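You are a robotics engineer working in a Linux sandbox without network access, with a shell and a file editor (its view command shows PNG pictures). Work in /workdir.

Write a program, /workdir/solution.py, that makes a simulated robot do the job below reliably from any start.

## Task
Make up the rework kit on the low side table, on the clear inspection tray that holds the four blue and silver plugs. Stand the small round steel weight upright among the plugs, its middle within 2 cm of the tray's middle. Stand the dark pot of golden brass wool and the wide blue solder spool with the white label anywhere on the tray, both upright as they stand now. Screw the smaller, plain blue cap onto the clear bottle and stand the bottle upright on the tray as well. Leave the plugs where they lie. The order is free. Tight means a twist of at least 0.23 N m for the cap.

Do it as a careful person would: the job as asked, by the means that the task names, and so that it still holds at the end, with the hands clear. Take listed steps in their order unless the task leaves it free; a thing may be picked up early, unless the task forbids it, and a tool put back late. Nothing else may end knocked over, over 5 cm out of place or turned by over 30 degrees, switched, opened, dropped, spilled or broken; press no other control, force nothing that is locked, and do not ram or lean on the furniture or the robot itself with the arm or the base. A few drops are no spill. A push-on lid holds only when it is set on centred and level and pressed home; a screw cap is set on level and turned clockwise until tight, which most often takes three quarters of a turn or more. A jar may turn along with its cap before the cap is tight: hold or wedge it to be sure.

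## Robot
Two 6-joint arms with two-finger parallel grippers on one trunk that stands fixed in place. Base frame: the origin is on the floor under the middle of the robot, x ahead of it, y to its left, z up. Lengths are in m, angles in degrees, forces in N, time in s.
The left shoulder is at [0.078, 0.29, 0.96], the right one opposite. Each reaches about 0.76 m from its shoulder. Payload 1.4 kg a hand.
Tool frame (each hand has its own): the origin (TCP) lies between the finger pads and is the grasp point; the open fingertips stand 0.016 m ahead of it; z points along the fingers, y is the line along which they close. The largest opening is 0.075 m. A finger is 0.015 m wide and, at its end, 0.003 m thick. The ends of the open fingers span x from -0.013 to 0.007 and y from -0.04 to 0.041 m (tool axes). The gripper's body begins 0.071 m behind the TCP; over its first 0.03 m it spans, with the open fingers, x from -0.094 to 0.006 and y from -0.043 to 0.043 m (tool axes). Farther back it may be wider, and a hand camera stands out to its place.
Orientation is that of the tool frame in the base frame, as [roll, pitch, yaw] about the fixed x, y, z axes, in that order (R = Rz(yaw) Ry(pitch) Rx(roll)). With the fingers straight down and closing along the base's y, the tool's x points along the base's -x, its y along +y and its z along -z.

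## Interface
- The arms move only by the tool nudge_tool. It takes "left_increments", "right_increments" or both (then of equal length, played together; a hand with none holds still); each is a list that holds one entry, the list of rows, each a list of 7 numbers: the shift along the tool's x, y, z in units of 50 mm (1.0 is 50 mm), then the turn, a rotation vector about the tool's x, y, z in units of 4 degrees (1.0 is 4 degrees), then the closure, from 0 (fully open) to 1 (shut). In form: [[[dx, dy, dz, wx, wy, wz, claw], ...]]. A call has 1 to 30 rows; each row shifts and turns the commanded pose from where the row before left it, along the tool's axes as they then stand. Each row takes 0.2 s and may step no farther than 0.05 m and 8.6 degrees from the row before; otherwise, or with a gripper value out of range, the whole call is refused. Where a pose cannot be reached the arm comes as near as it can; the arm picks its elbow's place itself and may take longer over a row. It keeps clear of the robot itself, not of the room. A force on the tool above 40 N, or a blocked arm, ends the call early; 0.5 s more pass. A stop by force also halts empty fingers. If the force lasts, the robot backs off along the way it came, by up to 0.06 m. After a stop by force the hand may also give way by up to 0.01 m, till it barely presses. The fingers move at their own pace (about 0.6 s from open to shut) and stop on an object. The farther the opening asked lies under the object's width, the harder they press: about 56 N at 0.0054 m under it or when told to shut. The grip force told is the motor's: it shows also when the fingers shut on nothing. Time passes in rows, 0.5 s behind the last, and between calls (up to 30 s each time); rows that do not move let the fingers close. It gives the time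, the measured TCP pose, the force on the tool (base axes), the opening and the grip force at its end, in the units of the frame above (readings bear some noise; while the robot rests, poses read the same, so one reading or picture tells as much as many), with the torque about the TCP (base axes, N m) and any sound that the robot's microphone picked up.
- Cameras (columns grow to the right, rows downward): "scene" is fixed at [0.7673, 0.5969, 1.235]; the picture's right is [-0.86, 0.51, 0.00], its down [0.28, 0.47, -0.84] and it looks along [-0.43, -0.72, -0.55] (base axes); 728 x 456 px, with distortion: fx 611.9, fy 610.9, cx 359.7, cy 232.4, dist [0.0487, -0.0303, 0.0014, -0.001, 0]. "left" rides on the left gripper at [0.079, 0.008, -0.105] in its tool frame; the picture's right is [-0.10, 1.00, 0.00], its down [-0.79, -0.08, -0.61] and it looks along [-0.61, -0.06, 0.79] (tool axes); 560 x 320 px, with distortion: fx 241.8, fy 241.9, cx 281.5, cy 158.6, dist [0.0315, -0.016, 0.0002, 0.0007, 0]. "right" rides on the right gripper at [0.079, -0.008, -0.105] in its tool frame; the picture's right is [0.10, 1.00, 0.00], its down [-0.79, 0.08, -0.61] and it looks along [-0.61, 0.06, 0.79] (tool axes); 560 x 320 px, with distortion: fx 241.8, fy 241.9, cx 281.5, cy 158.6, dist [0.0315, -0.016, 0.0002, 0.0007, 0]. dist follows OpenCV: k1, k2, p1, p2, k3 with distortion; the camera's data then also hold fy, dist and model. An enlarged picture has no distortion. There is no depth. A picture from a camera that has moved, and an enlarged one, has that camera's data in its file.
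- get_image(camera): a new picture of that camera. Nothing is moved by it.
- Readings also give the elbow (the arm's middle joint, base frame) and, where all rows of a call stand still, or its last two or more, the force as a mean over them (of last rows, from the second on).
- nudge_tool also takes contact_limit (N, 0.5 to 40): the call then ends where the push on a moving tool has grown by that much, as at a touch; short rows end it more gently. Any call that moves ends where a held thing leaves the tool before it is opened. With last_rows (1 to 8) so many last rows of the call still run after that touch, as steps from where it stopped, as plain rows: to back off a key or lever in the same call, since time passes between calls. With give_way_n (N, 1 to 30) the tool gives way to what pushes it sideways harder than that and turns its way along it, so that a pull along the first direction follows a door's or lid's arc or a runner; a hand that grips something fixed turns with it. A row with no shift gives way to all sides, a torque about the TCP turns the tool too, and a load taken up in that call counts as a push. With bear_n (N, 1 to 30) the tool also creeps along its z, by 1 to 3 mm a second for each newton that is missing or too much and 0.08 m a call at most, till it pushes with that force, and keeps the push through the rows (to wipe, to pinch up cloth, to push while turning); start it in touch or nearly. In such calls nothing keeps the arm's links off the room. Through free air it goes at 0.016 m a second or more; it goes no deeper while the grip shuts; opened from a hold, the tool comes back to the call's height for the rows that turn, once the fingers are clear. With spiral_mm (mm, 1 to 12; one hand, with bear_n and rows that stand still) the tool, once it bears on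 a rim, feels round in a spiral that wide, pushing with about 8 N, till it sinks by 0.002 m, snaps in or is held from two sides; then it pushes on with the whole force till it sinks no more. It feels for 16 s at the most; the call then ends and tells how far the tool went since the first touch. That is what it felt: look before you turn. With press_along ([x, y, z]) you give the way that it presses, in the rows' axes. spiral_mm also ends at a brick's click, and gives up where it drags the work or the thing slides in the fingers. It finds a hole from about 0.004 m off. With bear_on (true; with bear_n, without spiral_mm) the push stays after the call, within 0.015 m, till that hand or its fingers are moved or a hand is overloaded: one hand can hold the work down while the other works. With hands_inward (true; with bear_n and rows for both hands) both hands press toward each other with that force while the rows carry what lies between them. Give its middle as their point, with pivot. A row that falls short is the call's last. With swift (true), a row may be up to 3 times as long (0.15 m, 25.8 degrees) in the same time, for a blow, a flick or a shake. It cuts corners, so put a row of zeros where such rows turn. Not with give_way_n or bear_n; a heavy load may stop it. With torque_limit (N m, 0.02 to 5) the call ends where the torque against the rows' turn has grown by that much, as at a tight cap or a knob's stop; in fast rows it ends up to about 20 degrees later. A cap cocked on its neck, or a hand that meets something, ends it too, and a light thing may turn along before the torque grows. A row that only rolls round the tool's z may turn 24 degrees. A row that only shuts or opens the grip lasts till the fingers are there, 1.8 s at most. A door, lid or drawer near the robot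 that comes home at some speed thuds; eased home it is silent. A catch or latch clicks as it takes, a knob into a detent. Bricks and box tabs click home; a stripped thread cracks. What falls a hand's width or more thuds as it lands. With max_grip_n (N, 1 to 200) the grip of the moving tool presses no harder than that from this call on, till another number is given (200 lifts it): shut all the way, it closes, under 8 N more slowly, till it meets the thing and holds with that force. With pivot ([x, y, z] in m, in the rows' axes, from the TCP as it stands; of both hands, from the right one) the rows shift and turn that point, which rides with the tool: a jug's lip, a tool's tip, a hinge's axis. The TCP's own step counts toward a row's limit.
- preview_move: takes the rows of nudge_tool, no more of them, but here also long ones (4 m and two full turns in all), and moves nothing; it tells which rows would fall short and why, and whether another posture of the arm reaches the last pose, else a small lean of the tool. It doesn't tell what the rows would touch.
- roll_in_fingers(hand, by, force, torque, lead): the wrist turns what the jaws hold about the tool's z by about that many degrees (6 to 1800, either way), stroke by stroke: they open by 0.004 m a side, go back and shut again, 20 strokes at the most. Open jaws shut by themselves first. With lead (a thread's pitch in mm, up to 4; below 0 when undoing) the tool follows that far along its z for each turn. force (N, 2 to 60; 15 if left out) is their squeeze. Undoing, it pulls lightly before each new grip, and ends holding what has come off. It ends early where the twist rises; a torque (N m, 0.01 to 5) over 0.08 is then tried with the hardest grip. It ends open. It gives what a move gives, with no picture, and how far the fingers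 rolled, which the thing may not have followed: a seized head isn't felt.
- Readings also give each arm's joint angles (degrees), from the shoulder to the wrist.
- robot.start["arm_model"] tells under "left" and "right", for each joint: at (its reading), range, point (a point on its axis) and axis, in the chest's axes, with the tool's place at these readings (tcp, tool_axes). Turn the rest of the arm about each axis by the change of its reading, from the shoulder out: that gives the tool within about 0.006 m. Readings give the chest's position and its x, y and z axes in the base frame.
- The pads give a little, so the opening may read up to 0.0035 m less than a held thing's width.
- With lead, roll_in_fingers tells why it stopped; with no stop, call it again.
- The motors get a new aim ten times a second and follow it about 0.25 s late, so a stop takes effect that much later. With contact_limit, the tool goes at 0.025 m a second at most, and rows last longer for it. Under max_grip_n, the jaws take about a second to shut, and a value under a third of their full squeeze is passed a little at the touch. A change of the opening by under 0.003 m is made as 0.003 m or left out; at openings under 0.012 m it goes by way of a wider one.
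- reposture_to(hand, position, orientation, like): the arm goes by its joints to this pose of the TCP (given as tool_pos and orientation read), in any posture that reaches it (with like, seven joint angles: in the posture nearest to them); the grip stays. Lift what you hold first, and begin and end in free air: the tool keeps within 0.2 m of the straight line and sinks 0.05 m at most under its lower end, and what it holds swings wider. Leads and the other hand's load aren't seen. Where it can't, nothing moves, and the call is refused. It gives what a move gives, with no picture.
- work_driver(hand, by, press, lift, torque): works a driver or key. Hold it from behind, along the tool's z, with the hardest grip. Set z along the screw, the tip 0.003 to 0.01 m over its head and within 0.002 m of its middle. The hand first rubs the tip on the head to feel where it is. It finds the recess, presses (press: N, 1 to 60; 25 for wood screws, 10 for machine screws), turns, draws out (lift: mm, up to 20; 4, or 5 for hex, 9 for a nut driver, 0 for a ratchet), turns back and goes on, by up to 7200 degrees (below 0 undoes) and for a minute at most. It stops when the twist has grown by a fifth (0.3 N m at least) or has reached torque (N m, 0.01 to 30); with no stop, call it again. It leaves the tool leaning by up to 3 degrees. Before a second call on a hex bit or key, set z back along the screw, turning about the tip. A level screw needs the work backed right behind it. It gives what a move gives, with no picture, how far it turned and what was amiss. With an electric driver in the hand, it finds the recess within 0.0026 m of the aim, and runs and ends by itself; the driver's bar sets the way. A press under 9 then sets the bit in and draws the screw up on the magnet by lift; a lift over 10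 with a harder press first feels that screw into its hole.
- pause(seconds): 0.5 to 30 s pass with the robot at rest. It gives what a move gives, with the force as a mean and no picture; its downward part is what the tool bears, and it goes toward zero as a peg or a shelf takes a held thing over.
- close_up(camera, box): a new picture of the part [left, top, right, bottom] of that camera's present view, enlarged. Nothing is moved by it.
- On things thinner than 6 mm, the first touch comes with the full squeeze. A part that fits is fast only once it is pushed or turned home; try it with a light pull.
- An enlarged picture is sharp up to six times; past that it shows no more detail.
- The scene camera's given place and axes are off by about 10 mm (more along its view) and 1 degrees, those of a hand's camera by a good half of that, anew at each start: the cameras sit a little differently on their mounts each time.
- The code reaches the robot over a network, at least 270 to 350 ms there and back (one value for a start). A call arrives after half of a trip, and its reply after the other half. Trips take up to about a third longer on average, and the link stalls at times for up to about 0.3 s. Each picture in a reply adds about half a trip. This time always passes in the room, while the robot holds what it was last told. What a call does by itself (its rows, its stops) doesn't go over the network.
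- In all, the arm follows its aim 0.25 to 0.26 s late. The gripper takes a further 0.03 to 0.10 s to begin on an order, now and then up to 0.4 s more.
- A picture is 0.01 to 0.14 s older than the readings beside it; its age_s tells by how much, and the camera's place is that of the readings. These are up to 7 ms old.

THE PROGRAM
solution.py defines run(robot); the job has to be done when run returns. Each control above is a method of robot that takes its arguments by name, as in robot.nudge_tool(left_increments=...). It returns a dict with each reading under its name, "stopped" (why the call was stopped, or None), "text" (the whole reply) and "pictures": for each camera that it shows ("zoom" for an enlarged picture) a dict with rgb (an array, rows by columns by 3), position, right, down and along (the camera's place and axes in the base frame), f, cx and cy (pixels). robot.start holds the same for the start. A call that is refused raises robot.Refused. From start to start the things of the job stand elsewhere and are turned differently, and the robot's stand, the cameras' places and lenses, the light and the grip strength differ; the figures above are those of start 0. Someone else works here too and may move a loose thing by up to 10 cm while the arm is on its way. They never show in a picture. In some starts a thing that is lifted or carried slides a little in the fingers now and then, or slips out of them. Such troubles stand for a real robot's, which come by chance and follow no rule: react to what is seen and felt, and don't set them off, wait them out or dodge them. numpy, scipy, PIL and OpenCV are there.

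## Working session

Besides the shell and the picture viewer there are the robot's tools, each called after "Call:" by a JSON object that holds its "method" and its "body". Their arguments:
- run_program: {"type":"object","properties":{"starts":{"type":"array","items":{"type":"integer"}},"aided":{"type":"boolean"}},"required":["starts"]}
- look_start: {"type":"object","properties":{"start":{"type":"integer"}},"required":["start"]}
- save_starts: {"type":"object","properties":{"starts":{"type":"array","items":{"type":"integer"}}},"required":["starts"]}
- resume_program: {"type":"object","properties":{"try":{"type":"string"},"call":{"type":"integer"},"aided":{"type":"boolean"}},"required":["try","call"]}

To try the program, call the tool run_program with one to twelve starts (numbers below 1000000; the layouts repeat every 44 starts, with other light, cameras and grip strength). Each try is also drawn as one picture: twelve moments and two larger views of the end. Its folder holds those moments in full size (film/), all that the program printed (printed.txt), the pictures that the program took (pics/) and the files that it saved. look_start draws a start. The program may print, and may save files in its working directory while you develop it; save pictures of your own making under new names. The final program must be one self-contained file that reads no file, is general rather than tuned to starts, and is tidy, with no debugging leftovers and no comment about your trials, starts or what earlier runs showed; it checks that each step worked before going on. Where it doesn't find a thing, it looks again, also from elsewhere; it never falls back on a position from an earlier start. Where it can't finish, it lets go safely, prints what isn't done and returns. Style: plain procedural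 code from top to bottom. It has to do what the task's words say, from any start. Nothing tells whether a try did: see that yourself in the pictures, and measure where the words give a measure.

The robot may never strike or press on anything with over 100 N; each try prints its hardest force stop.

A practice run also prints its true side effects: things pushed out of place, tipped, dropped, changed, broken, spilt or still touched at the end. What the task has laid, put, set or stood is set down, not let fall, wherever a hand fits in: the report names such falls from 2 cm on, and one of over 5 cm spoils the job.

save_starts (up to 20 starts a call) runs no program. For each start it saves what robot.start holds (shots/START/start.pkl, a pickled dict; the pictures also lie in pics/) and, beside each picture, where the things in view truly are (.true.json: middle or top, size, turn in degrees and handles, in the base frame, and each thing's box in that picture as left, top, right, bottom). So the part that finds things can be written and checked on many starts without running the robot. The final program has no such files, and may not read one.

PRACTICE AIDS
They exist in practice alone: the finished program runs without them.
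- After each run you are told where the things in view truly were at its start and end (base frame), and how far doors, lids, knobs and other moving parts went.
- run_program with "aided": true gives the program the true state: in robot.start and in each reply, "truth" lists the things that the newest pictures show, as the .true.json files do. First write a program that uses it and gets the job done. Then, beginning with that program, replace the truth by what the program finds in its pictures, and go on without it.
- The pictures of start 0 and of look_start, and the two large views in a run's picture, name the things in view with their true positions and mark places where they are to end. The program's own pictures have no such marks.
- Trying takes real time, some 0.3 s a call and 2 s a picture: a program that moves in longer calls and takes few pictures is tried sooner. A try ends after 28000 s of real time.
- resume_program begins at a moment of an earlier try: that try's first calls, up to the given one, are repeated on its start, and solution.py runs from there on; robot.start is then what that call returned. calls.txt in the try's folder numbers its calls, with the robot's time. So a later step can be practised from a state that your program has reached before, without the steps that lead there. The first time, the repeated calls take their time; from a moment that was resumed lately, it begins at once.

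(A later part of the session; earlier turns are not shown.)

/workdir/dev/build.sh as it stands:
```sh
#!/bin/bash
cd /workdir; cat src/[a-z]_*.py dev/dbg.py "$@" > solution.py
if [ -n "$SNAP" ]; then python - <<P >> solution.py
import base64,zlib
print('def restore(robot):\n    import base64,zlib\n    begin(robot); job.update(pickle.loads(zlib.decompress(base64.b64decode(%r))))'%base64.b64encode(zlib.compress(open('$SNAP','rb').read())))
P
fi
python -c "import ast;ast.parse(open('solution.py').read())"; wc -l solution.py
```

```bash
cd /workdir && cat src/a_head.py src/z_run.py
```

```text
"""Makes up the rework kit on the inspection tray."""
import itertools

import cv2
import numpy as np
from scipy.spatial.transform import Rotation

# ----------------------------------------------------------------------------------------------
# Dimensions (metres and degrees)
# ----------------------------------------------------------------------------------------------
UP = np.array([0.0, 0.0, 1.0])
HANDS = ("left", "right")
CAMERAS = ("scene", *HANDS)
ARM_BASE = {"left": np.array([0.06, 0.3, 0.96]), "right": np.array([0.06, -0.3, 0.96])}
SHOULDER_OUT, UPPER_ARM, FOREARM, WRIST_LINK, ELBOW_BEND = 0.02, 0.264, 0.2522, 0.074, 13.75
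WRIST_TO_TCP = np.array([0.0435, 0.0, 0.1666])
CAMERA_ON_TOOL = np.array([0.079, 0.0, -0.105])
FULL_OPENING = 0.075

TABLE_TOP = 0.66
TRAY_HALF = np.array([0.151, 0.106])
TRAY_FLOOR, TRAY_CROSS, TRAY_RIBS, TRAY_RIM, PLUG_TOP = 0.004, 0.01, 0.013, 0.016, 0.024
QUADRANTS = np.array([(a, b) for a in (-1, 1) for b in (-1, 1)])
PLUG_PLACES, BAYS = QUADRANTS * [0.04, 0.055], QUADRANTS * [0.098, 0.0515]

# The boxes that the tray and its plugs are made of: x and y of the middle, half sizes, top, and margin to keep.
TRAY_PARTS = [(0, 0, *TRAY_HALF, TRAY_FLOOR, 0.002),
              (0, 0, TRAY_HALF[0], 0.002, TRAY_CROSS, 0.005), (0, 0, 0.002, TRAY_HALF[1], TRAY_CROSS, 0.005),
              *[(0, s * (TRAY_HALF[1] - 0.0025), TRAY_HALF[0], 0.0025, TRAY_RIM, 0.003) for s in (-1, 1)],
              *[(s * (TRAY_HALF[0] - 0.0025), 0, 0.0025, TRAY_HALF[1], TRAY_RIM, 0.003) for s in (-1, 1)],
              *[(x, y, 0.0095, 0.025, PLUG_TOP, 0.005) for x, y in PLUG_PLACES]]

# The inspection machine, from the floor under its drawer's knob; x points into it. Its reel and
# its stiff tape hang over the side table.
KNOB_HEIGHT, CABINET_TOP, CABINET_HALF, TAPE_HALF = 0.652, 0.727, 0.307, 0.012
REEL = np.array([-0.428, 0.118, 1.175])
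END_PLATE = np.array([(-0.105, 0.064, 0.855), (-0.01, 0.064, 0.876)])
TAPE = np.array([(-0.428, 0.127, 1.067), (-0.374, 0.126, 1.008), (-0.312, 0.117, 0.956), (-0.232, 0.099, 0.92),
                 (-0.127, 0.08, 0.882), (-0.041, 0.063, 0.876), (0.1, 0.055, 0.874)])

# Each round thing is a stack of drums: radius, bottom, top.
DRUMS = {
    "cap": [(0.0235, 0.0, 0.026)],
    "spool": [(0.0338, 0.037, 0.04), (0.0338, 0.0, 0.003), (0.029, 0.003, 0.037)],
    "pot": [(0.0275, 0.0, 0.025), (0.02, 0.025, 0.036)],
    "weight": [(0.0158, 0.0, 0.027), (0.0096, 0.036, 0.043), (0.005, 0.027, 0.036)],
    "bottle": [(0.0343, 0.0, 0.09), (0.018, 0.113, 0.136), (0.029, 0.09, 0.113)],
    "capped bottle": [(0.0343, 0.0, 0.09), (0.0235, 0.118, 0.144), (0.029, 0.09, 0.113)],
}
THINGS = list(DRUMS) + ["tray"]

# Picture planes, and the drums whose outline shows in them: drum, plane, contrast (0: either way).
GREY, BLUE, GOLD = 0, 1, 2
OUTLINES = {
    "cap": [(0, BLUE, 1)],
    "spool": [(0, BLUE, 1), (1, BLUE, 1)],
    "pot": [(0, GREY, -1)],
    "weight": [(0, GREY, 0), (1, GREY, 0)],
    "bottle": [(0, GREY, 0)],
    "capped bottle": [(0, GREY, 0), (1, BLUE, 1)],
}
# An outline's score in one picture that chance alone may give, and the evidence that makes a find.
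CHANCE = {"cap": 0.5, "spool": 0.48, "pot": 0.55, "weight": 0.26, "bottle": 0.26, "capped bottle": 0.42,
          "tray": 0.3, "machine": 0.25}
FOUND = 0.35

# All that the program knows: the robot, its last readings, the estimate and its covariance, ...
job = {}


# ----------------------------------------------------------------------------------------------
# Geometry of the arms
# ----------------------------------------------------------------------------------------------
def turn(vector):
    return Rotation.from_rotvec(vector).as_matrix()


def turn_vector(matrix):
    return Rotation.from_matrix(matrix).as_rotvec()


def level(angle):
    """The level unit vector(s) at this angle (radians) from the x axis."""
    return np.stack([np.cos(angle), np.sin(angle), np.zeros_like(angle, dtype=float)], -1)


def unit(vector):
    return vector / (np.linalg.norm(vector, axis=-1, keepdims=True) + 1e-12)


def tool_axes(heading, tilt):
    """Fingers leaning from straight down toward the heading, closing along a level line."""
    ahead, lean = level(np.radians(heading)), np.radians(np.asarray(tilt, float))[..., None]
    z = ahead * np.sin(lean) - UP * np.cos(lean)
    y = np.cross(UP, ahead)
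    return np.stack([np.cross(y, z), y, z], -1)


def pose_of(way):
    """A way is a tool pose with level jaws, as x, y, z, heading and tilt."""
    return way[..., :3], tool_axes(way[..., 3], way[..., 4])


def way_of(position, axes):
    ahead = np.cross(axes[:, 1], UP)
    return np.r_[position, np.degrees([np.arctan2(ahead[1], ahead[0]), np.arctan2(axes[:, 2] @ ahead, -axes[2, 2])])]


def shifted(ways, lift, back=0.0):
    """Ways raised, and drawn back against their heading."""
    shifts = np.asarray(lift)[..., None] * UP - np.asarray(back)[..., None] * level(np.radians(ways[..., 3]))
    return np.concatenate([ways[..., :3] + shifts, ways[..., 3:]], -1)


def rolled(way, angles):
    """A way turned clockwise about the vertical by each of these angles."""
    return way - np.outer(angles, [0, 0, 0, 1, 0])


def bearing(hand, points):
    offset = points[..., :3] - ARM_BASE[hand]
    return np.degrees(np.arctan2(offset[..., 1], offset[..., 0]))


def other_hand(hand):
    return HANDS[1 - HANDS.index(hand)]


def posture(hand, position, axes):
    """Inverse kinematics for one pose or many: joint angles, joint places and joint axes."""
    wrist = position - axes @ WRIST_TO_TCP
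    base = ARM_BASE[hand] + 0 * wrist
    swing = np.arctan2((wrist - base)[..., 1], (wrist - base)[..., 0])
    out, across, z = level(swing), level(swing + np.pi / 2), axes[..., 2] + 0 * wrist
    side = (z * across).sum(-1)
    link = unit(z - side[..., None] * across)
    shoulder, fourth = base + SHOULDER_OUT * out, wrist - WRIST_LINK * link
    far, high = ((fourth - shoulder) * out).sum(-1), (fourth - shoulder)[..., 2]
    cosine = (far ** 2 + high ** 2 - UPPER_ARM ** 2 - FOREARM ** 2) / (2 * UPPER_ARM * FOREARM)
    bend = np.arccos(np.clip(cosine, -1, 1))
    lift = np.arctan2(far, high) - np.arctan2(FOREARM * np.sin(bend), UPPER_ARM + FOREARM * np.cos(bend))
    elbow = shoulder + UPPER_ARM * (np.sin(lift)[..., None] * out + np.cos(lift)[..., None] * UP)
    pitch = np.arctan2((link * out).sum(-1), link[..., 2]) % (2 * np.pi)
    fifth = np.cross(across, link)
    roll = np.arctan2((axes[..., 0] * np.cross(z, fifth)).sum(-1), (axes[..., 0] * fifth).sum(-1))
    bend = bend + np.radians(ELBOW_BEND)
    angles = np.degrees(np.stack([swing, lift, bend, pitch - lift - bend, -np.arcsin(side), roll], -1))
    places = np.stack([base, shoulder, elbow, fourth, wrist, wrist], -2)
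    directions = np.stack([UP + 0 * wrist, across, across, across, fifth, z], -2)
    return angles, places, directions


def read_pose(hand):
    """The tool's pose as the motors tell it."""
    reading = job["reading"]
    axes = Rotation.from_euler("xyz", reading[hand + "_orientation"], degrees=True).as_matrix()
    return np.array(reading[hand + "_tool_pos"], float), axes


# ----------------------------------------------------------------------------------------------
# The estimate: errors of the arms and cameras, and the poses of the things, with one covariance
# ----------------------------------------------------------------------------------------------
SPREADS = {"scene": [0.012] * 3 + [0.02] * 3}
for _hand in HANDS:
    SPREADS[_hand + " joints"] = np.radians([1.0, 2.0, 2.0, 3.0, 3.0, 4.0])
    SPREADS[_hand + " play"] = np.radians([0.15, 0.12, 0.15, 0.25, 0.25, 0.25])
    SPREADS[_hand + " sag"] = np.radians([1.0, 1.0, 1.0])
    SPREADS[_hand + " mount"] = [0.005] * 3 + [0.009] * 3
for _name in THINGS:
    SPREADS[_name] = [0.03, 0.03, 0.0003, 0.002, 0.002, 0.1 if _name == "tray" else 0.002]
_ends = np.cumsum([len(spread) for spread in SPREADS.values()])
SLOT = {key: slice(end - len(SPREADS[key]), end) for key, end in zip(SPREADS, _ends)}
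STATE_SIZE = _ends[-1]
USUAL_SAG = np.radians([0.7, 0.5, 2.0])


def reset_estimate():
    job.update(state=np.zeros(STATE_SIZE), axes={}, aligned={"scene"})
    job.update(known=set(), held={}, lost={}, fallen=set(), imagined={})
    job["cover"] = np.diag(np.concatenate(list(SPREADS.values())) ** 2)
    for hand in HANDS:
        job["state"][SLOT[hand + " sag"]] = USUAL_SAG


def loosen(key, spread):
    """Forgets how this part of the estimate hangs on the others, and gives it a new spread."""
    job["cover"][SLOT[key], :] = 0
    job["cover"][:, SLOT[key]] = 0
    job["cover"][SLOT[key], SLOT[key]] = np.diag(np.square(spread))


def widen(key, spread):
    job["cover"][SLOT[key], SLOT[key]] += np.diag(np.square(spread))


def frame_of(name):
    """The frame in which a thing's pose is kept: the tool's while it is held, else the base's."""
    return true_pose(job["held"][name]) if name in job["held"] else (np.zeros(3), np.eye(3))


def put(name, position, axes=np.eye(3), spread=None):
    """Enters a thing into the estimate at this pose of its foot."""
    origin, frame = frame_of(name)
    job["state"][SLOT[name]] = np.r_[(position - origin) @ frame, np.zeros(3)]
    job["axes"][name] = frame.T @ axes
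    loosen(name, SPREADS[name] if spread is None else spread)
    job["known"].add(name)
    job["lost"].pop(name, None)


def own_pose(name):
    state = job["state"][SLOT[name]]
    return state[:3].copy(), turn(state[3:]) @ job["axes"][name]


def place_of(name):
    origin, frame = frame_of(name)
    return origin + frame @ own_pose(name)[0]


def axes_of(name):
    return frame_of(name)[1] @ own_pose(name)[1]


def lean_of(name):
    return np.degrees(np.arccos(min(axes_of(name)[2, 2], 1.0)))


def standing():
    return [name for name in THINGS if name in job["known"] and name not in job["held"]]


def load_of(hand):
    return [name for name, holder in job["held"].items() if holder == hand]


def joint_errors(hand, position, axes):
    """For one pose or many: the joints' errors, the loads that make three of them sag, their places and axes."""
    state = job["state"]
    _, places, directions = posture(hand, position, axes)
    hand_mass, arm_mass = position - axes @ [0.04, 0, 0.15], places[..., 2:4, :].mean(-2)
    levers = sum(weights * (mass[..., None, :] - places[..., 1:4, :])
                 for mass, weights in ((hand_mass, 1.2), (arm_mass, np.array([[1.5], [1.5], [0]]))))
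    load = (levers * np.cross(directions[..., 1:4, :], UP)).sum(-1)
    errors = state[SLOT[hand + " joints"]] + state[SLOT[hand + " play"]] + 0 * places[..., 0]
    errors[..., 1:4] += state[SLOT[hand + " sag"]] * load
    return errors, load, places, directions


def as_read(hand, positions, axes):
    """Near enough, the poses that the motors read when the tool is truly at these."""
    errors, _, places, directions = joint_errors(hand, positions, axes)
    spins = -errors[..., None] * directions
    return positions + np.cross(spins, positions[:, None] - places).sum(1), turn(spins.sum(1)) @ axes


def arm_error(hand, position, axes):
    """The rigid motion (turn, shift) from a read pose to the true one, and its derivatives."""
    errors, load, places, directions = joint_errors(hand, position, axes)
    spin, shift, twists = np.eye(3), np.zeros(3), np.zeros((6, 6))
    for j in range(6):
        place, direction = spin @ places[j] + shift, spin @ directions[j]
        twists[:, j] = np.r_[np.cross(place, direction), direction]
        step = turn(direction * errors[j])
        spin, shift = step @ spin, step @ (shift - place) + place
    slopes = np.zeros((6, STATE_SIZE))
    slopes[:, SLOT[hand + " joints"]] = slopes[:, SLOT[hand + " play"]] = twists
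    slopes[:, SLOT[hand + " sag"]] = twists[:, 1:4] * load
    return spin, shift, slopes


def true_pose(hand):
    position, axes = read_pose(hand)
    spin, shift, _ = arm_error(hand, position, axes)
    return spin @ position + shift, spin @ axes


def present_way(hand):
    return way_of(*true_pose(hand))


def motor_pose(hand, position, axes):
    """The pose that the motors have to read for the tool to be truly at this one."""
    read = position, axes
    for _ in range(4):
        spin, shift, _ = arm_error(hand, *read)
        read = spin.T @ (position - shift), spin.T @ axes
    return read


def camera_pose(view):
    """A view's true place and axes, and the derivatives of its twist by the estimate."""
    state, camera = job["state"], view["camera"]
    if np.array_equal(state, view.get("posed by")):
        return view["pose"]
    if camera == "scene":
        key, frame = "scene", np.eye(3)
        spin, shift, slopes = np.eye(3), np.zeros(3), np.zeros((6, STATE_SIZE))
    else:
        key, frame = camera + " mount", view["tool"][1]
        spin, shift, slopes = arm_error(camera, *view["tool"])
    error = state[SLOT[key]]
    eye = spin @ (view["place"] + frame @ error[:3]) + shift
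    axes = spin @ turn(frame @ error[3:]) @ view["axes"]
    frame = spin @ frame
    slopes[:, SLOT[key]] = np.block([[frame, np.cross(eye, frame.T).T], [np.zeros((3, 3)), frame]])
    view["posed by"], view["pose"] = state.copy(), (eye, axes, slopes)
    return view["pose"]


# ----------------------------------------------------------------------------------------------
# The job
# ----------------------------------------------------------------------------------------------
KIT = ("weight", "pot", "spool", "capped bottle")
STEP_WORDS = {"weight": "standing the weight among the plugs", "pot": "standing the pot on the tray",
              "spool": "standing the spool on the tray", "cap": "screwing the cap tight",
              "capped bottle": "standing the bottle on the tray"}


def is_placed(name):
    if name not in KIT or not {name, "tray"} <= set(standing()) or name in job["fallen"] or lean_of(name) > UPRIGHT:
        return False
    offset = abs((place_of(name) - place_of("tray")) @ axes_of("tray"))[:2]
    return np.linalg.norm(offset) < 0.016 if name == "weight" else (offset < TRAY_HALF - DRUMS[name][0][0]).all()


def steps_left():
    steps = [name for name in KIT[:3] if not is_placed(name)] + ["cap"] * (not job["tight"])
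    return steps + ["capped bottle"] * (not is_placed("capped bottle"))


def is_hemmed_in(step):
    return step in SQUAT and max(merits.max() for merits, _ in grips_on(step).values()) < 0.5


def do_step(step):
    if step == "cap":
        return cap_bottle()
    later = [name for name in KIT if name != step and not is_placed(name)]
    return carry(step, "tray", *goal_spots(step, later))


def free_hands():
    """Sets down on the table whatever a hand still holds, and draws both hands back."""
    for name, hand in list(job["held"].items()):
        spots = free_spots(name)
        set_down(hand, name, None, spots, 3 * np.linalg.norm(spots - place_of(name), axis=1))
        lay_down(hand)
    for hand in sorted(HANDS, key=lambda side: -true_pose(side)[0][0]):
        park(hand)
        if job["claw"][hand] > 0:
            grip(hand, FULL_OPENING)


def take_stock():
    """Brings the estimate of where everything stands up to date."""
    review()
    find_lost()
    if cap_is_seated():
        join_cap(place_of("bottle"))


def work():
    """Does step after step. One that keeps failing, or whose thing is hemmed in, waits for the others."""
    failures = dict.fromkeys(STEP_WORDS, 0)
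    for _ in range(40):
        steps = [step for step in steps_left() if failures[step] < 7 and (job["tight"] or step != "capped bottle")]
        if not steps or job["lost"]:
            return
        step = min(steps, key=lambda step: failures[step] // 2 + is_hemmed_in(step) + 2 * (step == "capped bottle"))
        failures[step] += not do_step(step)
        free_hands()
        take_stock()


def run(robot):
    job.clear()
    job.update(robot=robot, reading=robot.start, tight=False, turned=0.0, vacated=[], doubted=[])
    job.update(lean={hand: np.zeros(6) for hand in HANDS}, claw=dict.fromkeys(HANDS, 0.0))
    job.update({"failed grips": {}, "tried holds": [], "random": np.random.default_rng(0)})
    reset_estimate()
    try:
        survey(robot.start)
        work()
    except robot.Refused as refusal:
        print("The robot refused a call:", refusal)
        free_hands()
    for name in job["lost"]:
        print(f"The {name} could not be found.")
    for step in steps_left():
        print(f"Not done: {STEP_WORDS[step]}.")
    if not steps_left():
        print("The kit is made up.")
```

```bash
cd /workdir && cat src/e_move.py src/g_act.py src/h_cap.py
```

```text
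# ----------------------------------------------------------------------------------------------
# Moving
# ----------------------------------------------------------------------------------------------
LOST_MOTION = np.array([0.38, 1.15, 0.45, 0.45, 0.45, 0.45])
JOINT_GRAIN = np.array([0.06, 0.08, 0.12, 0.2, 0.2, 0.3])


def order(control, **arguments):
    """Gives the robot an order and keeps the readings that come back."""
    reading = job["reading"] = getattr(job["robot"], control)(**arguments)
    for name, hand in list(job["held"].items()):
        if reading[hand + "_grip_width"] < 0.006 or "left the tool" in (reading["stopped"] or ""):
            print(f"The {name} has slipped out of the {hand} hand.")
            mark_lost(name)
            del job["held"][name]
            job["fallen"].add(name)
    return reading


def mark_lost(name):
    job["lost"][name] = np.r_[place_of(name)[:2], TABLE_TOP]
    job["known"].discard(name)


def jolt(hand, distance):
    """The farther an arm has moved, the less the estimate of its errors still holds."""
    slot, kept = SLOT[hand + " play"], np.exp(-distance / 0.06)
    job["state"][slot] *= kept
    job["cover"][slot, :] *= kept
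    job["cover"][:, slot] *= kept
    widen(hand + " play", SPREADS[hand + " play"] * np.sqrt(1 - kept ** 2))
    widen(hand + " joints", np.full(6, np.radians(0.2) * np.sqrt(distance)))


def rows_between(start, end, claw, step):
    shift, spin = end[0] - start[0], turn_vector(start[1].T @ end[1])
    count = int(np.ceil(max(np.linalg.norm(shift) / step, np.linalg.norm(spin) / (4 * step), 1)))
    return [[*map(float, shift @ start[1] @ turn(spin * i / count) / count / 0.05),
             *map(float, np.degrees(spin) / count / 4), claw] for i in range(count)]


def aims_for(hand, poses):
    """Poses to ask of the motors for these true ones: a joint that turns back first loses some way."""
    angles, lean, aims = posture(hand, *read_pose(hand))[0], job["lean"][hand], []
    first_lean = lean
    for pose in poses:
        position, axes = motor_pose(hand, *pose)
        new_angles, places, directions = posture(hand, position, axes)
        change, angles = new_angles - angles, new_angles
        half = LOST_MOTION / 2 * [1, 0.4 + 1.3 * np.linalg.norm((position - ARM_BASE[hand])[:2]), 1, 1, 1, 1]
        lean = np.where(abs(change) > JOINT_GRAIN, np.sign(change) * half, np.clip(lean + change, -half, half))
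        more = np.radians(np.where(abs(change) > JOINT_GRAIN, lean - first_lean, 0))[:, None] * directions
        aims.append((position + np.cross(more, position - places).sum(0), turn(more.sum(0)) @ axes))
    job["lean"][hand] = lean
    return aims


def play(hand, rows, **options):
    """Runs rows on one arm. Returns why they were stopped, if they were."""
    for first in range(0, len(rows), 30):
        reading = order("nudge_tool", **{hand + "_increments": [rows[first:first + 30]]}, **options)
        stopped = reading["stopped"] or next((key for key in reading if "out of reach" in key), None)
        if stopped:
            job["lean"][hand] = np.zeros(6)
            break
    jolt(hand, (np.linalg.norm(np.array(rows)[:, :6] * np.repeat([0.05, 0.01], 3), axis=1)).sum())
    return stopped


def move(hand, ways, step=0.025, **options):
    """Takes the tool through these ways. Returns why it was stopped, if it was."""
    aims = [read_pose(hand)] + aims_for(hand, [pose_of(way) for way in ways])
    rows = [row for pair in zip(aims, aims[1:]) for row in rows_between(*pair, job["claw"][hand], step)]
    return play(hand, rows, **options)


def settle(hand, way, within, tries=5):
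    """Corrects for the joints' friction and sag till the tool is at this way."""
    for attempt in range(tries + 1):
        (position, axes), (aim, aim_axes) = true_pose(hand), pose_of(way)
        is_square = np.linalg.norm(turn_vector(aim_axes.T @ axes)) < 0.02
        if is_square and np.linalg.norm((aim - position) * [1, 1, 0.5]) < within:
            return True
        if attempt == tries or move(hand, [way]):
            return False


def feel_down(hand, way, depth):
    """Steps down over a way till the hand is this far under it, or is held up.

    The arm is soft, so it only bears lightly on what it meets; it presses on a little where it is held
    up early. Returns how far the hand then is above the way, and how far its aim has run ahead of it.
    """
    lag, here = 0.0, present_way(hand)
    while here[2] > way[2] - depth and lag < (0.0065 if here[2] < way[2] + 0.004 else 0.014):
        aim = np.r_[(way if lag < 0.002 else here)[:2], here[2] - 0.003, (way if lag < 0.002 else here)[3:]]
        stopped, here = move(hand, [aim]), present_way(hand)
        lag = lag + here[2] - aim[2] if here[2] - aim[2] > 0.001 else 0.0
        if stopped:
            break
    return here[2] - way[2], lag


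def travel(hand, way):
    """Takes the hand to a way along a clear route, more slowly where it is tight. Tells whether it got there."""
    route = plan_route(hand, way)
    if route is None:
        return False
    care = np.clip(3.5 - room(hand, route, job["reading"][hand + "_grip_width"], in_transit=True), 1, 2.5)
    gone = (care * np.linalg.norm(np.diff(route, axis=0, prepend=route[:1]) * [1, 1, 1, 0.004, 0.004], axis=1)).cumsum()
    stations = np.linspace(0, gone[-1], int(gone[-1] / 0.018) + 2)[1:]
    return not move(hand, np.column_stack([np.interp(stations, gone, column) for column in route.T]))


def park(hand, busy=()):
    """Draws a hand back to where it overlooks the table, clear of the other hand and of the ways that it will take."""
    for way in parking_ways(hand, [present_way(other_hand(hand)), *busy]):
        if np.linalg.norm((way - present_way(hand)) * [1, 1, 1, 0.002, 0.002]) < 0.04 or travel(hand, way):
            return


def make_room(hand, way):
    """Has the other hand, if it is idle, keep clear of this one at a way, over it and behind it."""
    idle, busy = other_hand(hand), shifted(np.tile(way, (3, 1)), [0, 0.06, 0.02], [0, 0.02, 0.07])
    here = present_way(idle)[None]
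    rooms = [room(idle, here, FULL_OPENING, (), 0.01, True, way) for way in busy]
    if job["claw"][idle] < 1 and min(rooms) < min(room(idle, here, FULL_OPENING, (), 0.01), 1.3):
        park(idle, busy)


def grip(hand, opening, **options):
    """Sets the jaws and returns the opening that they reach."""
    job["claw"][hand] = float(np.clip(1 - opening / FULL_OPENING, 0, 1))
    rows = [[0.0] * 6 + [job["claw"][hand]]] * 2
    return order("nudge_tool", **{hand + "_increments": [rows]}, **options)[hand + "_grip_width"]


# ----------------------------------------------------------------------------------------------
# Taking things up and setting them down
# ----------------------------------------------------------------------------------------------
SMALL_SLIDE, LARGE_SLIDE = 0.002, 0.006


def allow_slide(name, depth):
    """A held thing may have slid down in the fingers by about this much, and have swung a little between them."""
    down, across, still = -UP @ frame_of(name)[1], np.array([0.0, 1.0, 0.0]), np.zeros(3)
    motions = np.array([np.r_[depth * down, still], np.r_[0.001 * np.cross(down, across), still],
                        0.02 * np.r_[np.cross(across, own_pose(name)[0]), across]])
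    job["cover"][SLOT[name], SLOT[name]] += motions.T @ motions


def plan_entries(hand, name, way, opening):
    """How the open hand may come to a way at a thing, or leave it: from above or from the side, the best first.

    Each entry is two shifts of lift and back: where the hand waits clear of the thing, and from where it goes in.
    """
    is_on_body = "bottle" in name and way[2] < place_of(name)[2] + SHOULDER
    clear = place_of(name)[2] + SHOULDER + 0.018 - way[2] if is_on_body else clearing_lift(name)
    drawn_back = 0.04 * np.sin(np.radians(way[4]))
    entries = [[(clear + more, back), (clear, 0)] for more in (0.03, 0.016, 0.008) for back in (drawn_back, 0)]
    entries += [[(lift, SIDE_GAP + more), (min(lift, 0.01), DRUMS[name][0][0] + 0.014)]
                for lift in (LIFTS[-1], 0.008) for more in (0.02, 0)]
    entries = np.array(entries)
    shifts = np.concatenate([np.linspace(entries[:, 0], entries[:, 1], 3, axis=1),
                             np.linspace(entries[:, 1], 0.3 * entries[:, 1], 3, axis=1)], 1)
    ways = shifted(way + 0 * shifts[..., :1], shifts[..., 0], shifts[..., 1])
    waiting_rooms = room(hand, ways[:, 0], opening, in_transit=True) - 0.2
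    rooms = np.minimum(room(hand, ways, opening, (name,)).min(1), waiting_rooms)
    return entries[np.argsort(0.03 * np.arange(len(entries)) - np.minimum(rooms, 1.3))]


def come_over(hand, name, way, opening):
    """Brings the open hand near a way at a thing, and sees that the thing is still there.

    Returns the shift from which the hand is to go in, or None.
    """
    grip(hand, opening)
    make_room(hand, way)
    for waiting, near in plan_entries(hand, name, way, opening)[:3]:
        if travel(hand, shifted(way, *waiting)):
            seen, unchanged = review()
            # A hand's own camera may see little of a bottle's top, so there the other cameras may vouch for it.
            witnesses = sum(name in names for names in seen.values())
            is_there = name in seen[hand] or witnesses >= {"bottle": 2, "capped bottle": 1}.get(name, len(CAMERAS))
            return near if unchanged and is_there else None
    return None


def go_in(hand, name, offset, near):
    """Puts the open fingers around a thing. The offset is the way less the thing's foot."""
    def way(share, lift=0.002):
        return shifted(offset + np.r_[place_of(name), 0, 0], share * near[0] + lift, share * near[1])

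    def miss():
        return np.linalg.norm(true_pose(hand)[0] - way(0.0, 0.0)[:3])

    for _ in range(3):
        if move(hand, [way(1.15), way(1.0)], 0.012):
            return False
        absorb(take(hand))
        settle(hand, way(0.95), 0.0015, 3)
        if move(hand, [way(0.0)], 0.008):
            return False
        absorb(take(hand))
        # Where a fingertip has landed on the thing, it is lifted off again rather than pressed past it.
        for within in (0.002, 0.004) if miss() < 0.014 else ():
            settle(hand, way(0.0, 0.0), within, 2)
            if miss() < 0.006:
                return True
    return False


def back_out(hand, name, opening):
    """Opens the fingers and takes them off a thing."""
    grip(hand, opening)
    way = present_way(hand)
    waiting, near = plan_entries(hand, name, way, opening)[0]
    move(hand, [shifted(way, *near), shifted(way, *waiting)], 0.01)


def lifted(hand, way):
    """The way over this one for a hand with a load: as high as there is room, up to what clears the plugs."""
    ways = shifted(np.tile(way, (len(LIFTS), 1)), LIFTS)
    rooms = room(hand, ways, job["reading"][hand + "_grip_width"], standing_under(hand, way), in_transit=True)
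    return ways[np.minimum(rooms, 1.2).argmax()]


def standing_under(hand, way):
    """The bottle is no obstacle to the cap that is put on it or taken off it."""
    return ("bottle",) if load_of(hand) == ["cap"] and way[2] > TABLE_TOP + SHOULDER else ()


def take_up(hand, name, way):
    """Grips a thing and lifts it. Tells whether the hand holds it."""
    offset, opening = way - np.r_[place_of(name), 0, 0], opening_for(name)
    near = come_over(hand, name, way, opening)
    if near is None:
        return False
    if not go_in(hand, name, offset, near) or abs(grip(hand, 0) - GRIPS[name][1]) > 0.006:
        widen(name, [0.003, 0.003, 0, 0, 0, 0])
        back_out(hand, name, opening)
        return False
    # The jaws centre the thing and square it between them.
    (position, tool), foot, axes = true_pose(hand), place_of(name), axes_of(name)
    across = tool[:, 1]
    squared = turn(np.cross(across, axes[:, 2]) * (across @ axes[:, 2])) @ axes
    job["vacated"].append(foot)
    job["held"][name] = hand
    put(name, foot + across * ((position - foot) @ across), squared, [0.002, 0.001, 0.002, 0.01, 0.02, 0.01])
    move(hand, [lifted(hand, way_of(position, tool))], 0.012)
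    return name in job["held"]


def feet_on(anchor, spots):
    """Spots given in the frame of the tray or of the bottle, or else in the base frame."""
    return place_of(anchor) + spots @ axes_of(anchor).T if anchor else spots


def way_to_set(hand, name, foot, lean, skew):
    return ways_to_set(hand, name, foot[None], np.array([lean]), np.array([skew]))[0, 0, 0]


def bring_over(hand, name, anchor, spots, costs):
    """Carries the held thing over one of the spots, and sees how it sits in the fingers.

    Returns that spot, the lean and the skew, or None.
    """
    slide = SMALL_SLIDE
    for _ in range(4):
        free = np.flatnonzero(has_room(name, feet_on(anchor, spots), 0.003) | (anchor == "bottle"))
        choices = plan_set_down(hand, name, feet_on(anchor, spots[free]), costs[free]) if len(free) else []
        for goal, lean, skew in choices:
            spot = spots[free[goal]]
            way = way_to_set(hand, name, feet_on(anchor, spot), lean, skew)
            make_room(hand, way)
            if travel(hand, lifted(hand, way)):
                break
            if name not in job["held"]:
                return None
        else:
            return None
        allow_slide(name, slide)
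        seen, unchanged = review()
        if not find_lost() or name not in job["held"]:
            return None
        if unchanged and (any(name in names for names in seen.values()) or slide == LARGE_SLIDE):
            return spot, lean, skew
        slide = LARGE_SLIDE if unchanged else SMALL_SLIDE
    return None


def let_go(hand, name, foot, axes, lean):
    """Opens the fingers and takes them off a thing that rests at this pose, its lean being so uncertain."""
    del job["held"][name]
    put(name, foot, axes, [0.003, 0.003, 0.001, lean, lean, lean])
    back_out(hand, name, opening_for(name))


def lay_down(hand):
    """Lowers what a hand holds, as it is and where it is, till it rests on something, and lets go of it."""
    for name in load_of(hand):
        feel_down(hand, present_way(hand), place_of(name)[2] - TABLE_TOP + 0.012)
        if load_of(hand):
            job["fallen"].add(name)
            let_go(hand, name, place_of(name), axes_of(name), 0.1)


def set_down(hand, name, anchor, spots, costs):
    """Stands the held thing on one of the spots. Tells whether it did."""
    choice = bring_over(hand, name, anchor, spots, costs)
    if choice is None:
        return False
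    spot, lean, skew = choice

    def way(height):
        return way_to_set(hand, name, feet_on(anchor, spot) + height * UP, lean, skew)

    for attempt in range(3):
        for height in (0.027, 0.009)[attempt > 0:]:
            move(hand, [way(min(height, lifted(hand, way(0))[2] - way(0)[2] - 0.002))], 0.008)
            if name not in job["held"]:
                return False
            absorb(take(hand))
        above, lag = feel_down(hand, way(0), 0.012)
        if name not in job["held"]:
            return False
        if above < 0.005 * (attempt + 1):
            job["fallen"].discard(name)
            let_go(hand, name, np.r_[place_of(name)[:2], feet_on(anchor, spot)[2]], np.eye(3), 0.002)
            return True
        move(hand, [shifted(present_way(hand), lag + 0.012)], 0.008)
        if name not in job["held"]:
            return False
        allow_slide(name, LARGE_SLIDE)
        review()
    return False


def lay_anew(name):
    """Turns a lying thing round on the table, so that it can be stood up."""
    _, hand, pick, lay = plan_lay_anew(name)
    if hand and take_up(hand, name, pick):
        make_room(hand, lay)
        travel(hand, lifted(hand, lay))
        lay_down(hand)


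def carry(name, anchor, spots, costs):
    """One carry of a thing to one of the spots, or to where it can be gripped anew on the way."""
    plan = plan_carry(name, feet_on(anchor, spots), costs) if len(spots) else None
    if plan is None:
        if name in SQUAT and lean_of(name) > 70:
            lay_anew(name)
        return False
    hand, way, midway = plan
    if not take_up(hand, name, way):
        job["failed grips"].setdefault(name, []).append((hand, way[4]))
        return False
    job["failed grips"].pop(name, None)
    if midway is not None:
        return set_down(hand, name, None, midway[None], np.zeros(1))
    return seat_cap(hand) if anchor == "bottle" else set_down(hand, name, anchor, spots, costs)


# ----------------------------------------------------------------------------------------------
# Capping the bottle
# ----------------------------------------------------------------------------------------------
TIGHT_TWIST, LEAST_TURN, CAP_LEAN = 0.5, 250.0, 14.0

# The cap's path onto the neck: share of its lean, shift toward its high side, and height over the neck's top.
CAP_PATH = [(1.0, -0.003, 0.008), (1.0, -0.003, -0.001), (1.0, 0.003, -0.002), (0.5, 0.005, -0.004),
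            (0.0, 0.007, -0.008)]


def join_cap(foot):
    """From here on the bottle at this foot and its cap are one thing."""
    put("capped bottle", foot, np.eye(3), [0.003, 0.003, 0.0003, 0.002, 0.002, 0.002])
    job["known"] -= {"cap", "bottle"}
    job["fallen"] -= {"cap", "bottle"}
    job["turned"] = 0.0


def seat_cap(hand):
    """Hooks the held cap over the neck with its low side, draws it level, lowers it and lets go of it."""
    choice = bring_over(hand, "cap", "bottle", NECK_TOP * UP[None], np.zeros(1))
    if choice is None:
        return False

    def way(lean, share, shift, height):
        flat = way_to_set(hand, "cap", feet_on("bottle", (NECK_TOP + height) * UP), share * lean, choice[2])
        return shifted(flat, -DRUMS["cap"][0][0] * abs(np.sin(np.radians(share * lean))), -np.sign(lean) * shift)

    def lean_room(lean):
        ways = np.array([way(lean, *stage) for stage in [(1.0, 0.0, 0.018), *CAP_PATH]])
        return min(room(hand, ways, GRIPS["cap"][1], ("bottle",)).min(), 1.2)

    leans = sorted((CAP_LEAN, -CAP_LEAN), key=lean_room, reverse=True)
    leans = [leans[0]] + [lean for lean in leans[1:] if lean_room(lean) > 0.8]
    for attempt in range(6):
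        lean = leans[attempt % len(leans)]
        move(hand, [way(lean, 1.0, -0.003, 0.016)], 0.008)
        if "cap" not in job["held"]:
            return False
        for view in take_all([feet_on("bottle", z * UP) for z in (0.1, 0.17)], 0.035):
            absorb(view)
        for stage in CAP_PATH:
            move(hand, [way(lean, *stage)], 0.008)
            if "cap" not in job["held"]:
                return False
        here = present_way(hand)
        above, lag = feel_down(hand, np.r_[here[:2], way(lean, 0.0, 0.0, -0.0105)[2], here[3:]], 0.004)
        if "cap" not in job["held"]:
            return False
        if above < 0:
            foot = np.r_[place_of("cap")[:2], place_of("bottle")[2]]
            del job["held"]["cap"]
            join_cap(foot)
            back_out(hand, "capped bottle", opening_for("cap"))
            return True
        move(hand, [shifted(present_way(hand), lag + 0.0325 - above)], 0.008)
        widen("bottle", [0.004, 0.004, 0, 0, 0, 0])
        if "cap" not in job["held"]:
            return False
        allow_slide("cap", SMALL_SLIDE)
        review()
        if job["lost"]:
            return False
    return False


def cap_is_seated():
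    if not {"cap", "bottle"} <= set(standing()):
        return False
    return np.linalg.norm(place_of("cap") - feet_on("bottle", CAP_SEAT * UP)) < 0.006 and lean_of("cap") < UPRIGHT


def turned_from(hand, way):
    """How far the hand stands turned clockwise from a way."""
    return (way[3] - present_way(hand)[3] + 180) % 360 - 180


def turn_stroke(capper, start, length):
    """Turns the gripped cap from a way. Returns the angle turned, and whether both wrists felt the cap bind."""
    def twist():
        return (job["reading"][capper + "_moment"][2] - job["reading"][other_hand(capper) + "_moment"][2]) / 2

    idle, gone, is_stiff = twist(), 0.0, True
    for _ in range(20):
        # A stop on torque lets the wrist go slack, so where the cap may be stiff it is turned in short steps instead.
        angles = gone + (np.array([2.0, 4.0]) if is_stiff else np.arange(length - gone, 0, -3)[::-1])
        stopped = move(capper, rolled(start, angles), **({} if is_stiff else {"torque_limit": 0.3}))
        before, gone = gone, turned_from(capper, start)
        if min(twist(), twist() - idle) > TIGHT_TWIST:
            return gone, True
        if gone > length - 3 or "out of reach" in (stopped or ""):
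            break
        is_stiff = bool(stopped) or twist() > 0.2 or (is_stiff and gone - before < 2)
    return gone, False


def turn_cap(capper, first, length):
    """Turns the cap stroke by stroke till it binds, and binds again under a new grip. Tells whether it is tight.

    Each stroke is this long and starts at the first way, which is given from the bottle's foot.
    """
    has_bound, start = False, first + np.r_[place_of("capped bottle"), 0, 0]
    for _ in range(int(1000 / length)):
        settle(capper, start, 0.0015, 2)
        short = max(turned_from(capper, start), 0)
        if short > length / 2 or abs(grip(capper, 0) - GRIPS["cap"][1]) > 0.005:
            return False
        gone, binds = turn_stroke(capper, rolled(start, [short])[0], length - short)
        if binds and job["turned"] + gone < LEAST_TURN:
            # A cap that binds this early sits askew: it is turned back, to be tried again.
            move(capper, rolled(present_way(capper), -np.arange(2.0, max(gone, 0) + 5, 2.0)), torque_limit=1.0)
            return False
        job["turned"] += gone
        if binds:
            move(capper, rolled(present_way(capper), np.array([-2.0, -4.0])))
        if binds and has_bound and gone < 20:
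            print(f"The cap binds at over {TIGHT_TWIST} N m after {job['turned']:.0f} degrees.")
            return True
        if gone < 6 and not binds:
            return False
        has_bound = binds
        grip(capper, STROKE_OPENING)
        if binds:
            # The twist may have shifted the bottle, and the hand that holds it.
            widen("capped bottle", [0.005, 0.005, 0, 0, 0, 0])
            for view in take_all([feet_on("capped bottle", z * UP) for z in (0.0, 0.16)], 0.06):
                absorb(view)
            start = first + np.r_[place_of("capped bottle"), 0, 0]
        move(capper, rolled(start, np.linspace(short + gone, 0, 6)[1:]))
    return False


def tighten():
    """One hand holds the bottle's body while the other screws the cap down."""
    name = "capped bottle"
    _, capper, *ways = plan_hold(place_of(name))
    holder = other_hand(capper)
    hold, first, last = ways - np.r_[place_of(name), 0, 0]
    job["tried holds"].append(ways[0])
    near = come_over(holder, name, ways[0], FULL_OPENING)
    if near is None:
        return False
    if go_in(holder, name, hold, near) and abs(grip(holder, 0) - 2 * DRUMS[name][0][0]) < 0.006:
        widen(name, [0.002, 0.002, 0, 0.01, 0.01, 0])
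        near = come_over(capper, name, first + np.r_[place_of(name), 0, 0], STROKE_OPENING)
        if near is not None:
            job["tight"] = go_in(capper, name, first, near) and turn_cap(capper, first, first[3] - last[3])
            back_out(capper, name, STROKE_OPENING)
        park(capper)
    back_out(holder, name, FULL_OPENING)
    if name in job["known"]:
        put(name, place_of(name), np.eye(3), [0.004, 0.004, 0.0003, 0.002, 0.002, 0.002])
    return job["tight"]


def take_cap_off():
    """A bottle can't be carried by a cap that only lies on it, so that goes back on the table."""
    foot = place_of("capped bottle")
    job["known"].discard("capped bottle")
    for name, height in (("bottle", 0.0), ("cap", CAP_SEAT)):
        put(name, foot + height * UP, np.eye(3), [0.002, 0.002, 0.001, 0.002, 0.002, 0.002])
    spots = free_spots("cap")
    return carry("cap", None, spots, 3 * np.linalg.norm(spots - foot, axis=1))


def cap_bottle():
    """The next step toward a tight cap: make room for both hands, seat the cap, or tighten it."""
    bottle = "capped bottle" if "capped bottle" in job["known"] else "bottle"
    merit = -np.inf if bottle in job["fallen"] else capping_merit(bottle, place_of(bottle))
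    if merit < (0.9 if bottle == "bottle" else -0.5):
        spots, costs = capping_spots(bottle, merit + 0.4)
        if len(spots) and bottle == "capped bottle" and job["turned"] < 45:
            return take_cap_off()
        if len(spots) or merit == -np.inf:
            return carry(bottle, None, spots, costs)
    return tighten() if bottle == "capped bottle" else carry("cap", "bottle", CAP_SEAT * UP[None], np.zeros(1))
```

```bash
cd /workdir && dev/build.sh && cat dev/dbg.py dev/x15.py
```

```text
2345 solution.py


# ---- development only ----
import pickle, time
np.set_printoptions(linewidth=200, suppress=True, precision=1)
NM={'test weight':'weight','brass wool pot':'pot','solder spool':'spool','brine bottle':'bottle','cap':'cap','parts tray':'tray','inspection machine take-up spool':'reel'}
LOG=[]; TRUTH={}
class Spy:
    def __init__(self, robot):
        self.robot=robot; self.start=robot.start; self.Refused=robot.Refused; self.n=0; self.note(robot.start)
    def note(self, r):
        for t in r.get('truth') or []:
            if t['name'] in NM: TRUTH[NM[t['name']]]=dict(t,n=self.n)
    def __getattr__(self, name):
        def f(**k):
            r=getattr(self.robot,name)(**k); self.n+=1; self.note(r)
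            if name=='close_up': self.pic=r['pictures']['zoom']
            if r.get('stopped') and 'torque grew' not in r['stopped']: print('#%d STOP'%self.n,r['stopped'])
            for k in r:
                if 'out of reach' in k: print('#%d SHORT'%self.n,k[:5],r[k])
            if name!='close_up' and ('heard' in r['text'] or 'sound' in r['text']): print('#%d'%self.n,[l for l in r['text'].split('\n') if 'heard' in l or 'sound' in l])
            return r
        return f
def foot(name):
    t=TRUTH[name]; return np.array(t['centre'][:2]+[t['centre'][2]-t['size'][2]/2])
def errs():
    return ' '.join('%s%s'%(n[:3],((place_of(n)-foot(n.split()[-1]))*1e3).round().astype(int)) for n in THINGS if n in job['known'] and n.split()[-1] in TRUTH)
def tell(*names):
    for n in names:
        t=TRUTH[n]; print('   true',n,t['centre'],'yaw',t.get('yaw'),'tilt',t.get('tilt'),'age',job['robot'].n-t['n'])
def state(hand,tag=''):
    r=job['reading']; p,R=true_pose(hand)
    print('#%d'%job['robot'].n,tag,hand,'tcp',p*1e3,'F',r[hand+'_contact_force'],'M',r[hand+'_moment'],'w',r[hand+'_grip_width'],r[hand+'_grasp_force'])
def trace(tag,hand,name):
    ref='bottle' if name=='cap' and 'bottle' in job['known'] else 'tray'
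    print('#%d'%job['robot'].n,tag,name,'est',(place_of(name)-place_of(ref))*1e3, 'true',(foot(name.split()[-1])-foot(ref))*1e3 if TRUTH else '','F',job['reading'][hand+'_contact_force'])
def keep(view,names=None,tag=''):
    return
    im=np.clip(view['colour'],0,255).astype(np.uint8); im[view['covered']>0]//=2
    rows,pixels,normals,scale,depth,slopes,owner=predict(view,names or list(job['known']))
    for q in pixels: cv2.circle(im,np.round(q).astype(int).tolist(),1,(255,0,0),-1)
    cv2.imwrite('k%03d_%s%s.jpg'%(job['robot'].n,view['camera'],tag),im[:,:,::-1])
def traced(name,show=None):
    f=globals()[name]
    def g(*a,**k):
        n=job['robot'].n; t=time.process_time(); r=f(*a,**k)
        print('#%d-%d %s(%s) -> %s %.0fs %s'%(n,job['robot'].n,name,' '.join(str(x) if isinstance(x,str) else str(x*[1e3,1e3,1e3,1,1]//1) for x in a if isinstance(x,str) or getattr(x,'shape',0)==(5,)),show(r) if show else r,time.process_time()-t,errs() if name in('review','survey') else ''))
        return r
    globals()[name]=g
traced('review',lambda r:'%s %s'%(r[1],' '.join(c[0]+':'+''.join(sorted(n[0] if n!='capped bottle' else 'B' for n in s)) for c,s in r[0].items())))
for _n in('survey','take_up','set_down','go_in','seat_cap','travel','do_step','tighten','find_lost'): traced(_n)
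traced('come_over',lambda r:None if r is None else r*1e3)
traced('plan_carry',lambda r:None if r is None else '%s %s %s'%(r[0],r[1]*[1e3,1e3,1e3,1,1]//1,r[2]))
traced('search_machine',lambda r:'%.2f %s'%(r,job['machine'][2][0]*1e3))
_fd=feel_down
def feel_down(hand,way,depth):
    r=_fd(hand,way,depth)
    for n in load_of(hand): trace('touch %.1f %.1f'%(r[0]*1e3,r[1]*1e3),hand,n)
    return r
_mv=move
def move(hand,ways,*a,**k):
    r=_mv(hand,ways,*a,**k)
    if all(job['claw'][h]==1 for h in HANDS): print('#%d   turned %.0f twist %.2f %.2f'%(job['robot'].n,job['turned'],job['reading'][hand+'_moment'][2],job['reading'][other_hand(hand)+'_moment'][2]),bool(r))
    return r
traced('turn_stroke',lambda r:'%.0f %s'%r)
_sn=search_near
def search_near(views,name,centre,reach,*a):
    t=time.process_time(); r=_sn(views,name,centre,reach,*a)
    print('#%d search %s %d views reach %.2f -> %.2f %s lean %.0f'%(job['robot'].n,name,len(views),reach,r[0],r[1]*1e3,np.degrees(np.arccos(min(1,r[2][2,2])))),'%.0fs'%(time.process_time()-t)); return r
def begin(robot):
    job.clear(); job.update({'failed grips':{},'tried holds':[]},vacated=[],doubted=[],tight=False,turned=0.0,robot=Spy(robot),reading=robot.start,lean={h:np.zeros(6) for h in HANDS},claw={h:0.0 for h in HANDS},random=np.random.default_rng(0)); reset_estimate()
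def snapshot(tag):
    pickle.dump({k:v for k,v in job.items() if k not in('robot','reading')},open(tag+'.pkl','wb'))
_run=run
def run(robot):
    try: _run(Spy(robot))
    finally: snapshot('end')
_survey=survey
def survey(start):
    _survey(start); snapshot('survey')
_ts=take_stock
def take_stock():
    _ts(); pickle.dump({k:v for k,v in job.items() if k not in('robot','reading')},open('s%d.pkl'%job['robot'].n,'wb'))
_take=take
def take(*a,**k):
    v=_take(*a,**k); v['n']=job['robot'].n; p=dict(job['robot'].pic); p['rgb']=cv2.imencode('.jpg',p['rgb'],[cv2.IMWRITE_JPEG_QUALITY,95])[1]; v['raw']=p; return v
_absorb=absorb
VIEWS=open('views.pkl','wb'); SC=open('scores.txt','w')
def absorb(view):
    before=pickle.dumps({k:v for k,v in job.items() if k not in('robot','reading')})
    _absorb(view); r=view['seen']
    if 'raw' in view:
        pickle.dump(dict(n=view['n'],camera=view['camera'],pic=view.pop('raw'),job=before,after=job['state'],reading={k:v for k,v in job['reading'].items() if k not in('pictures','text')},truth=dict(TRUTH)),VIEWS); VIEWS.flush()
        SC.write('%d %s %s\n'%(view['n'],view['camera'],' '.join('%s%s:%.2f/%.1f'%('+' if n in r else '-',n.replace('capped ','C')[:3],*where_seen(view,n)[:2]) for n in THINGS if n in job['known']))); SC.flush()
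    return r
_print=print; LOGF=open('log.txt','w')
def print(*a,**k):
    _print(*a,file=LOGF,flush=True)
    if not str(a[0]).startswith(('#',' ')) or 'STOP' in str(a[0]) or 'SHORT' in str(a[0]): _print(*a)

_tu=take_up; DROPPED=set()
def take_up(hand,name,way):
    ok=_tu(hand,name,way)
    if ok and name in ('weight',) and name not in DROPPED:
        DROPPED.add(name); w=present_way(hand); lean=50
        s=-1 if w[4]>30 else 1
        move(hand,[w+[0,0,-.01,0,s*lean]],.012)
        mark_lost(name); del job['held'][name]; job['fallen'].add(name); grip(hand,.075); job['robot'].pause(seconds=2); print('DROPPED',name); take('scene'); tell(name.split()[-1])
        move(hand,[shifted(present_way(hand),.05)]); return False
    return ok
_sl=steps_left
def steps_left():
    return [s for s in _sl() if s=='weight']
```

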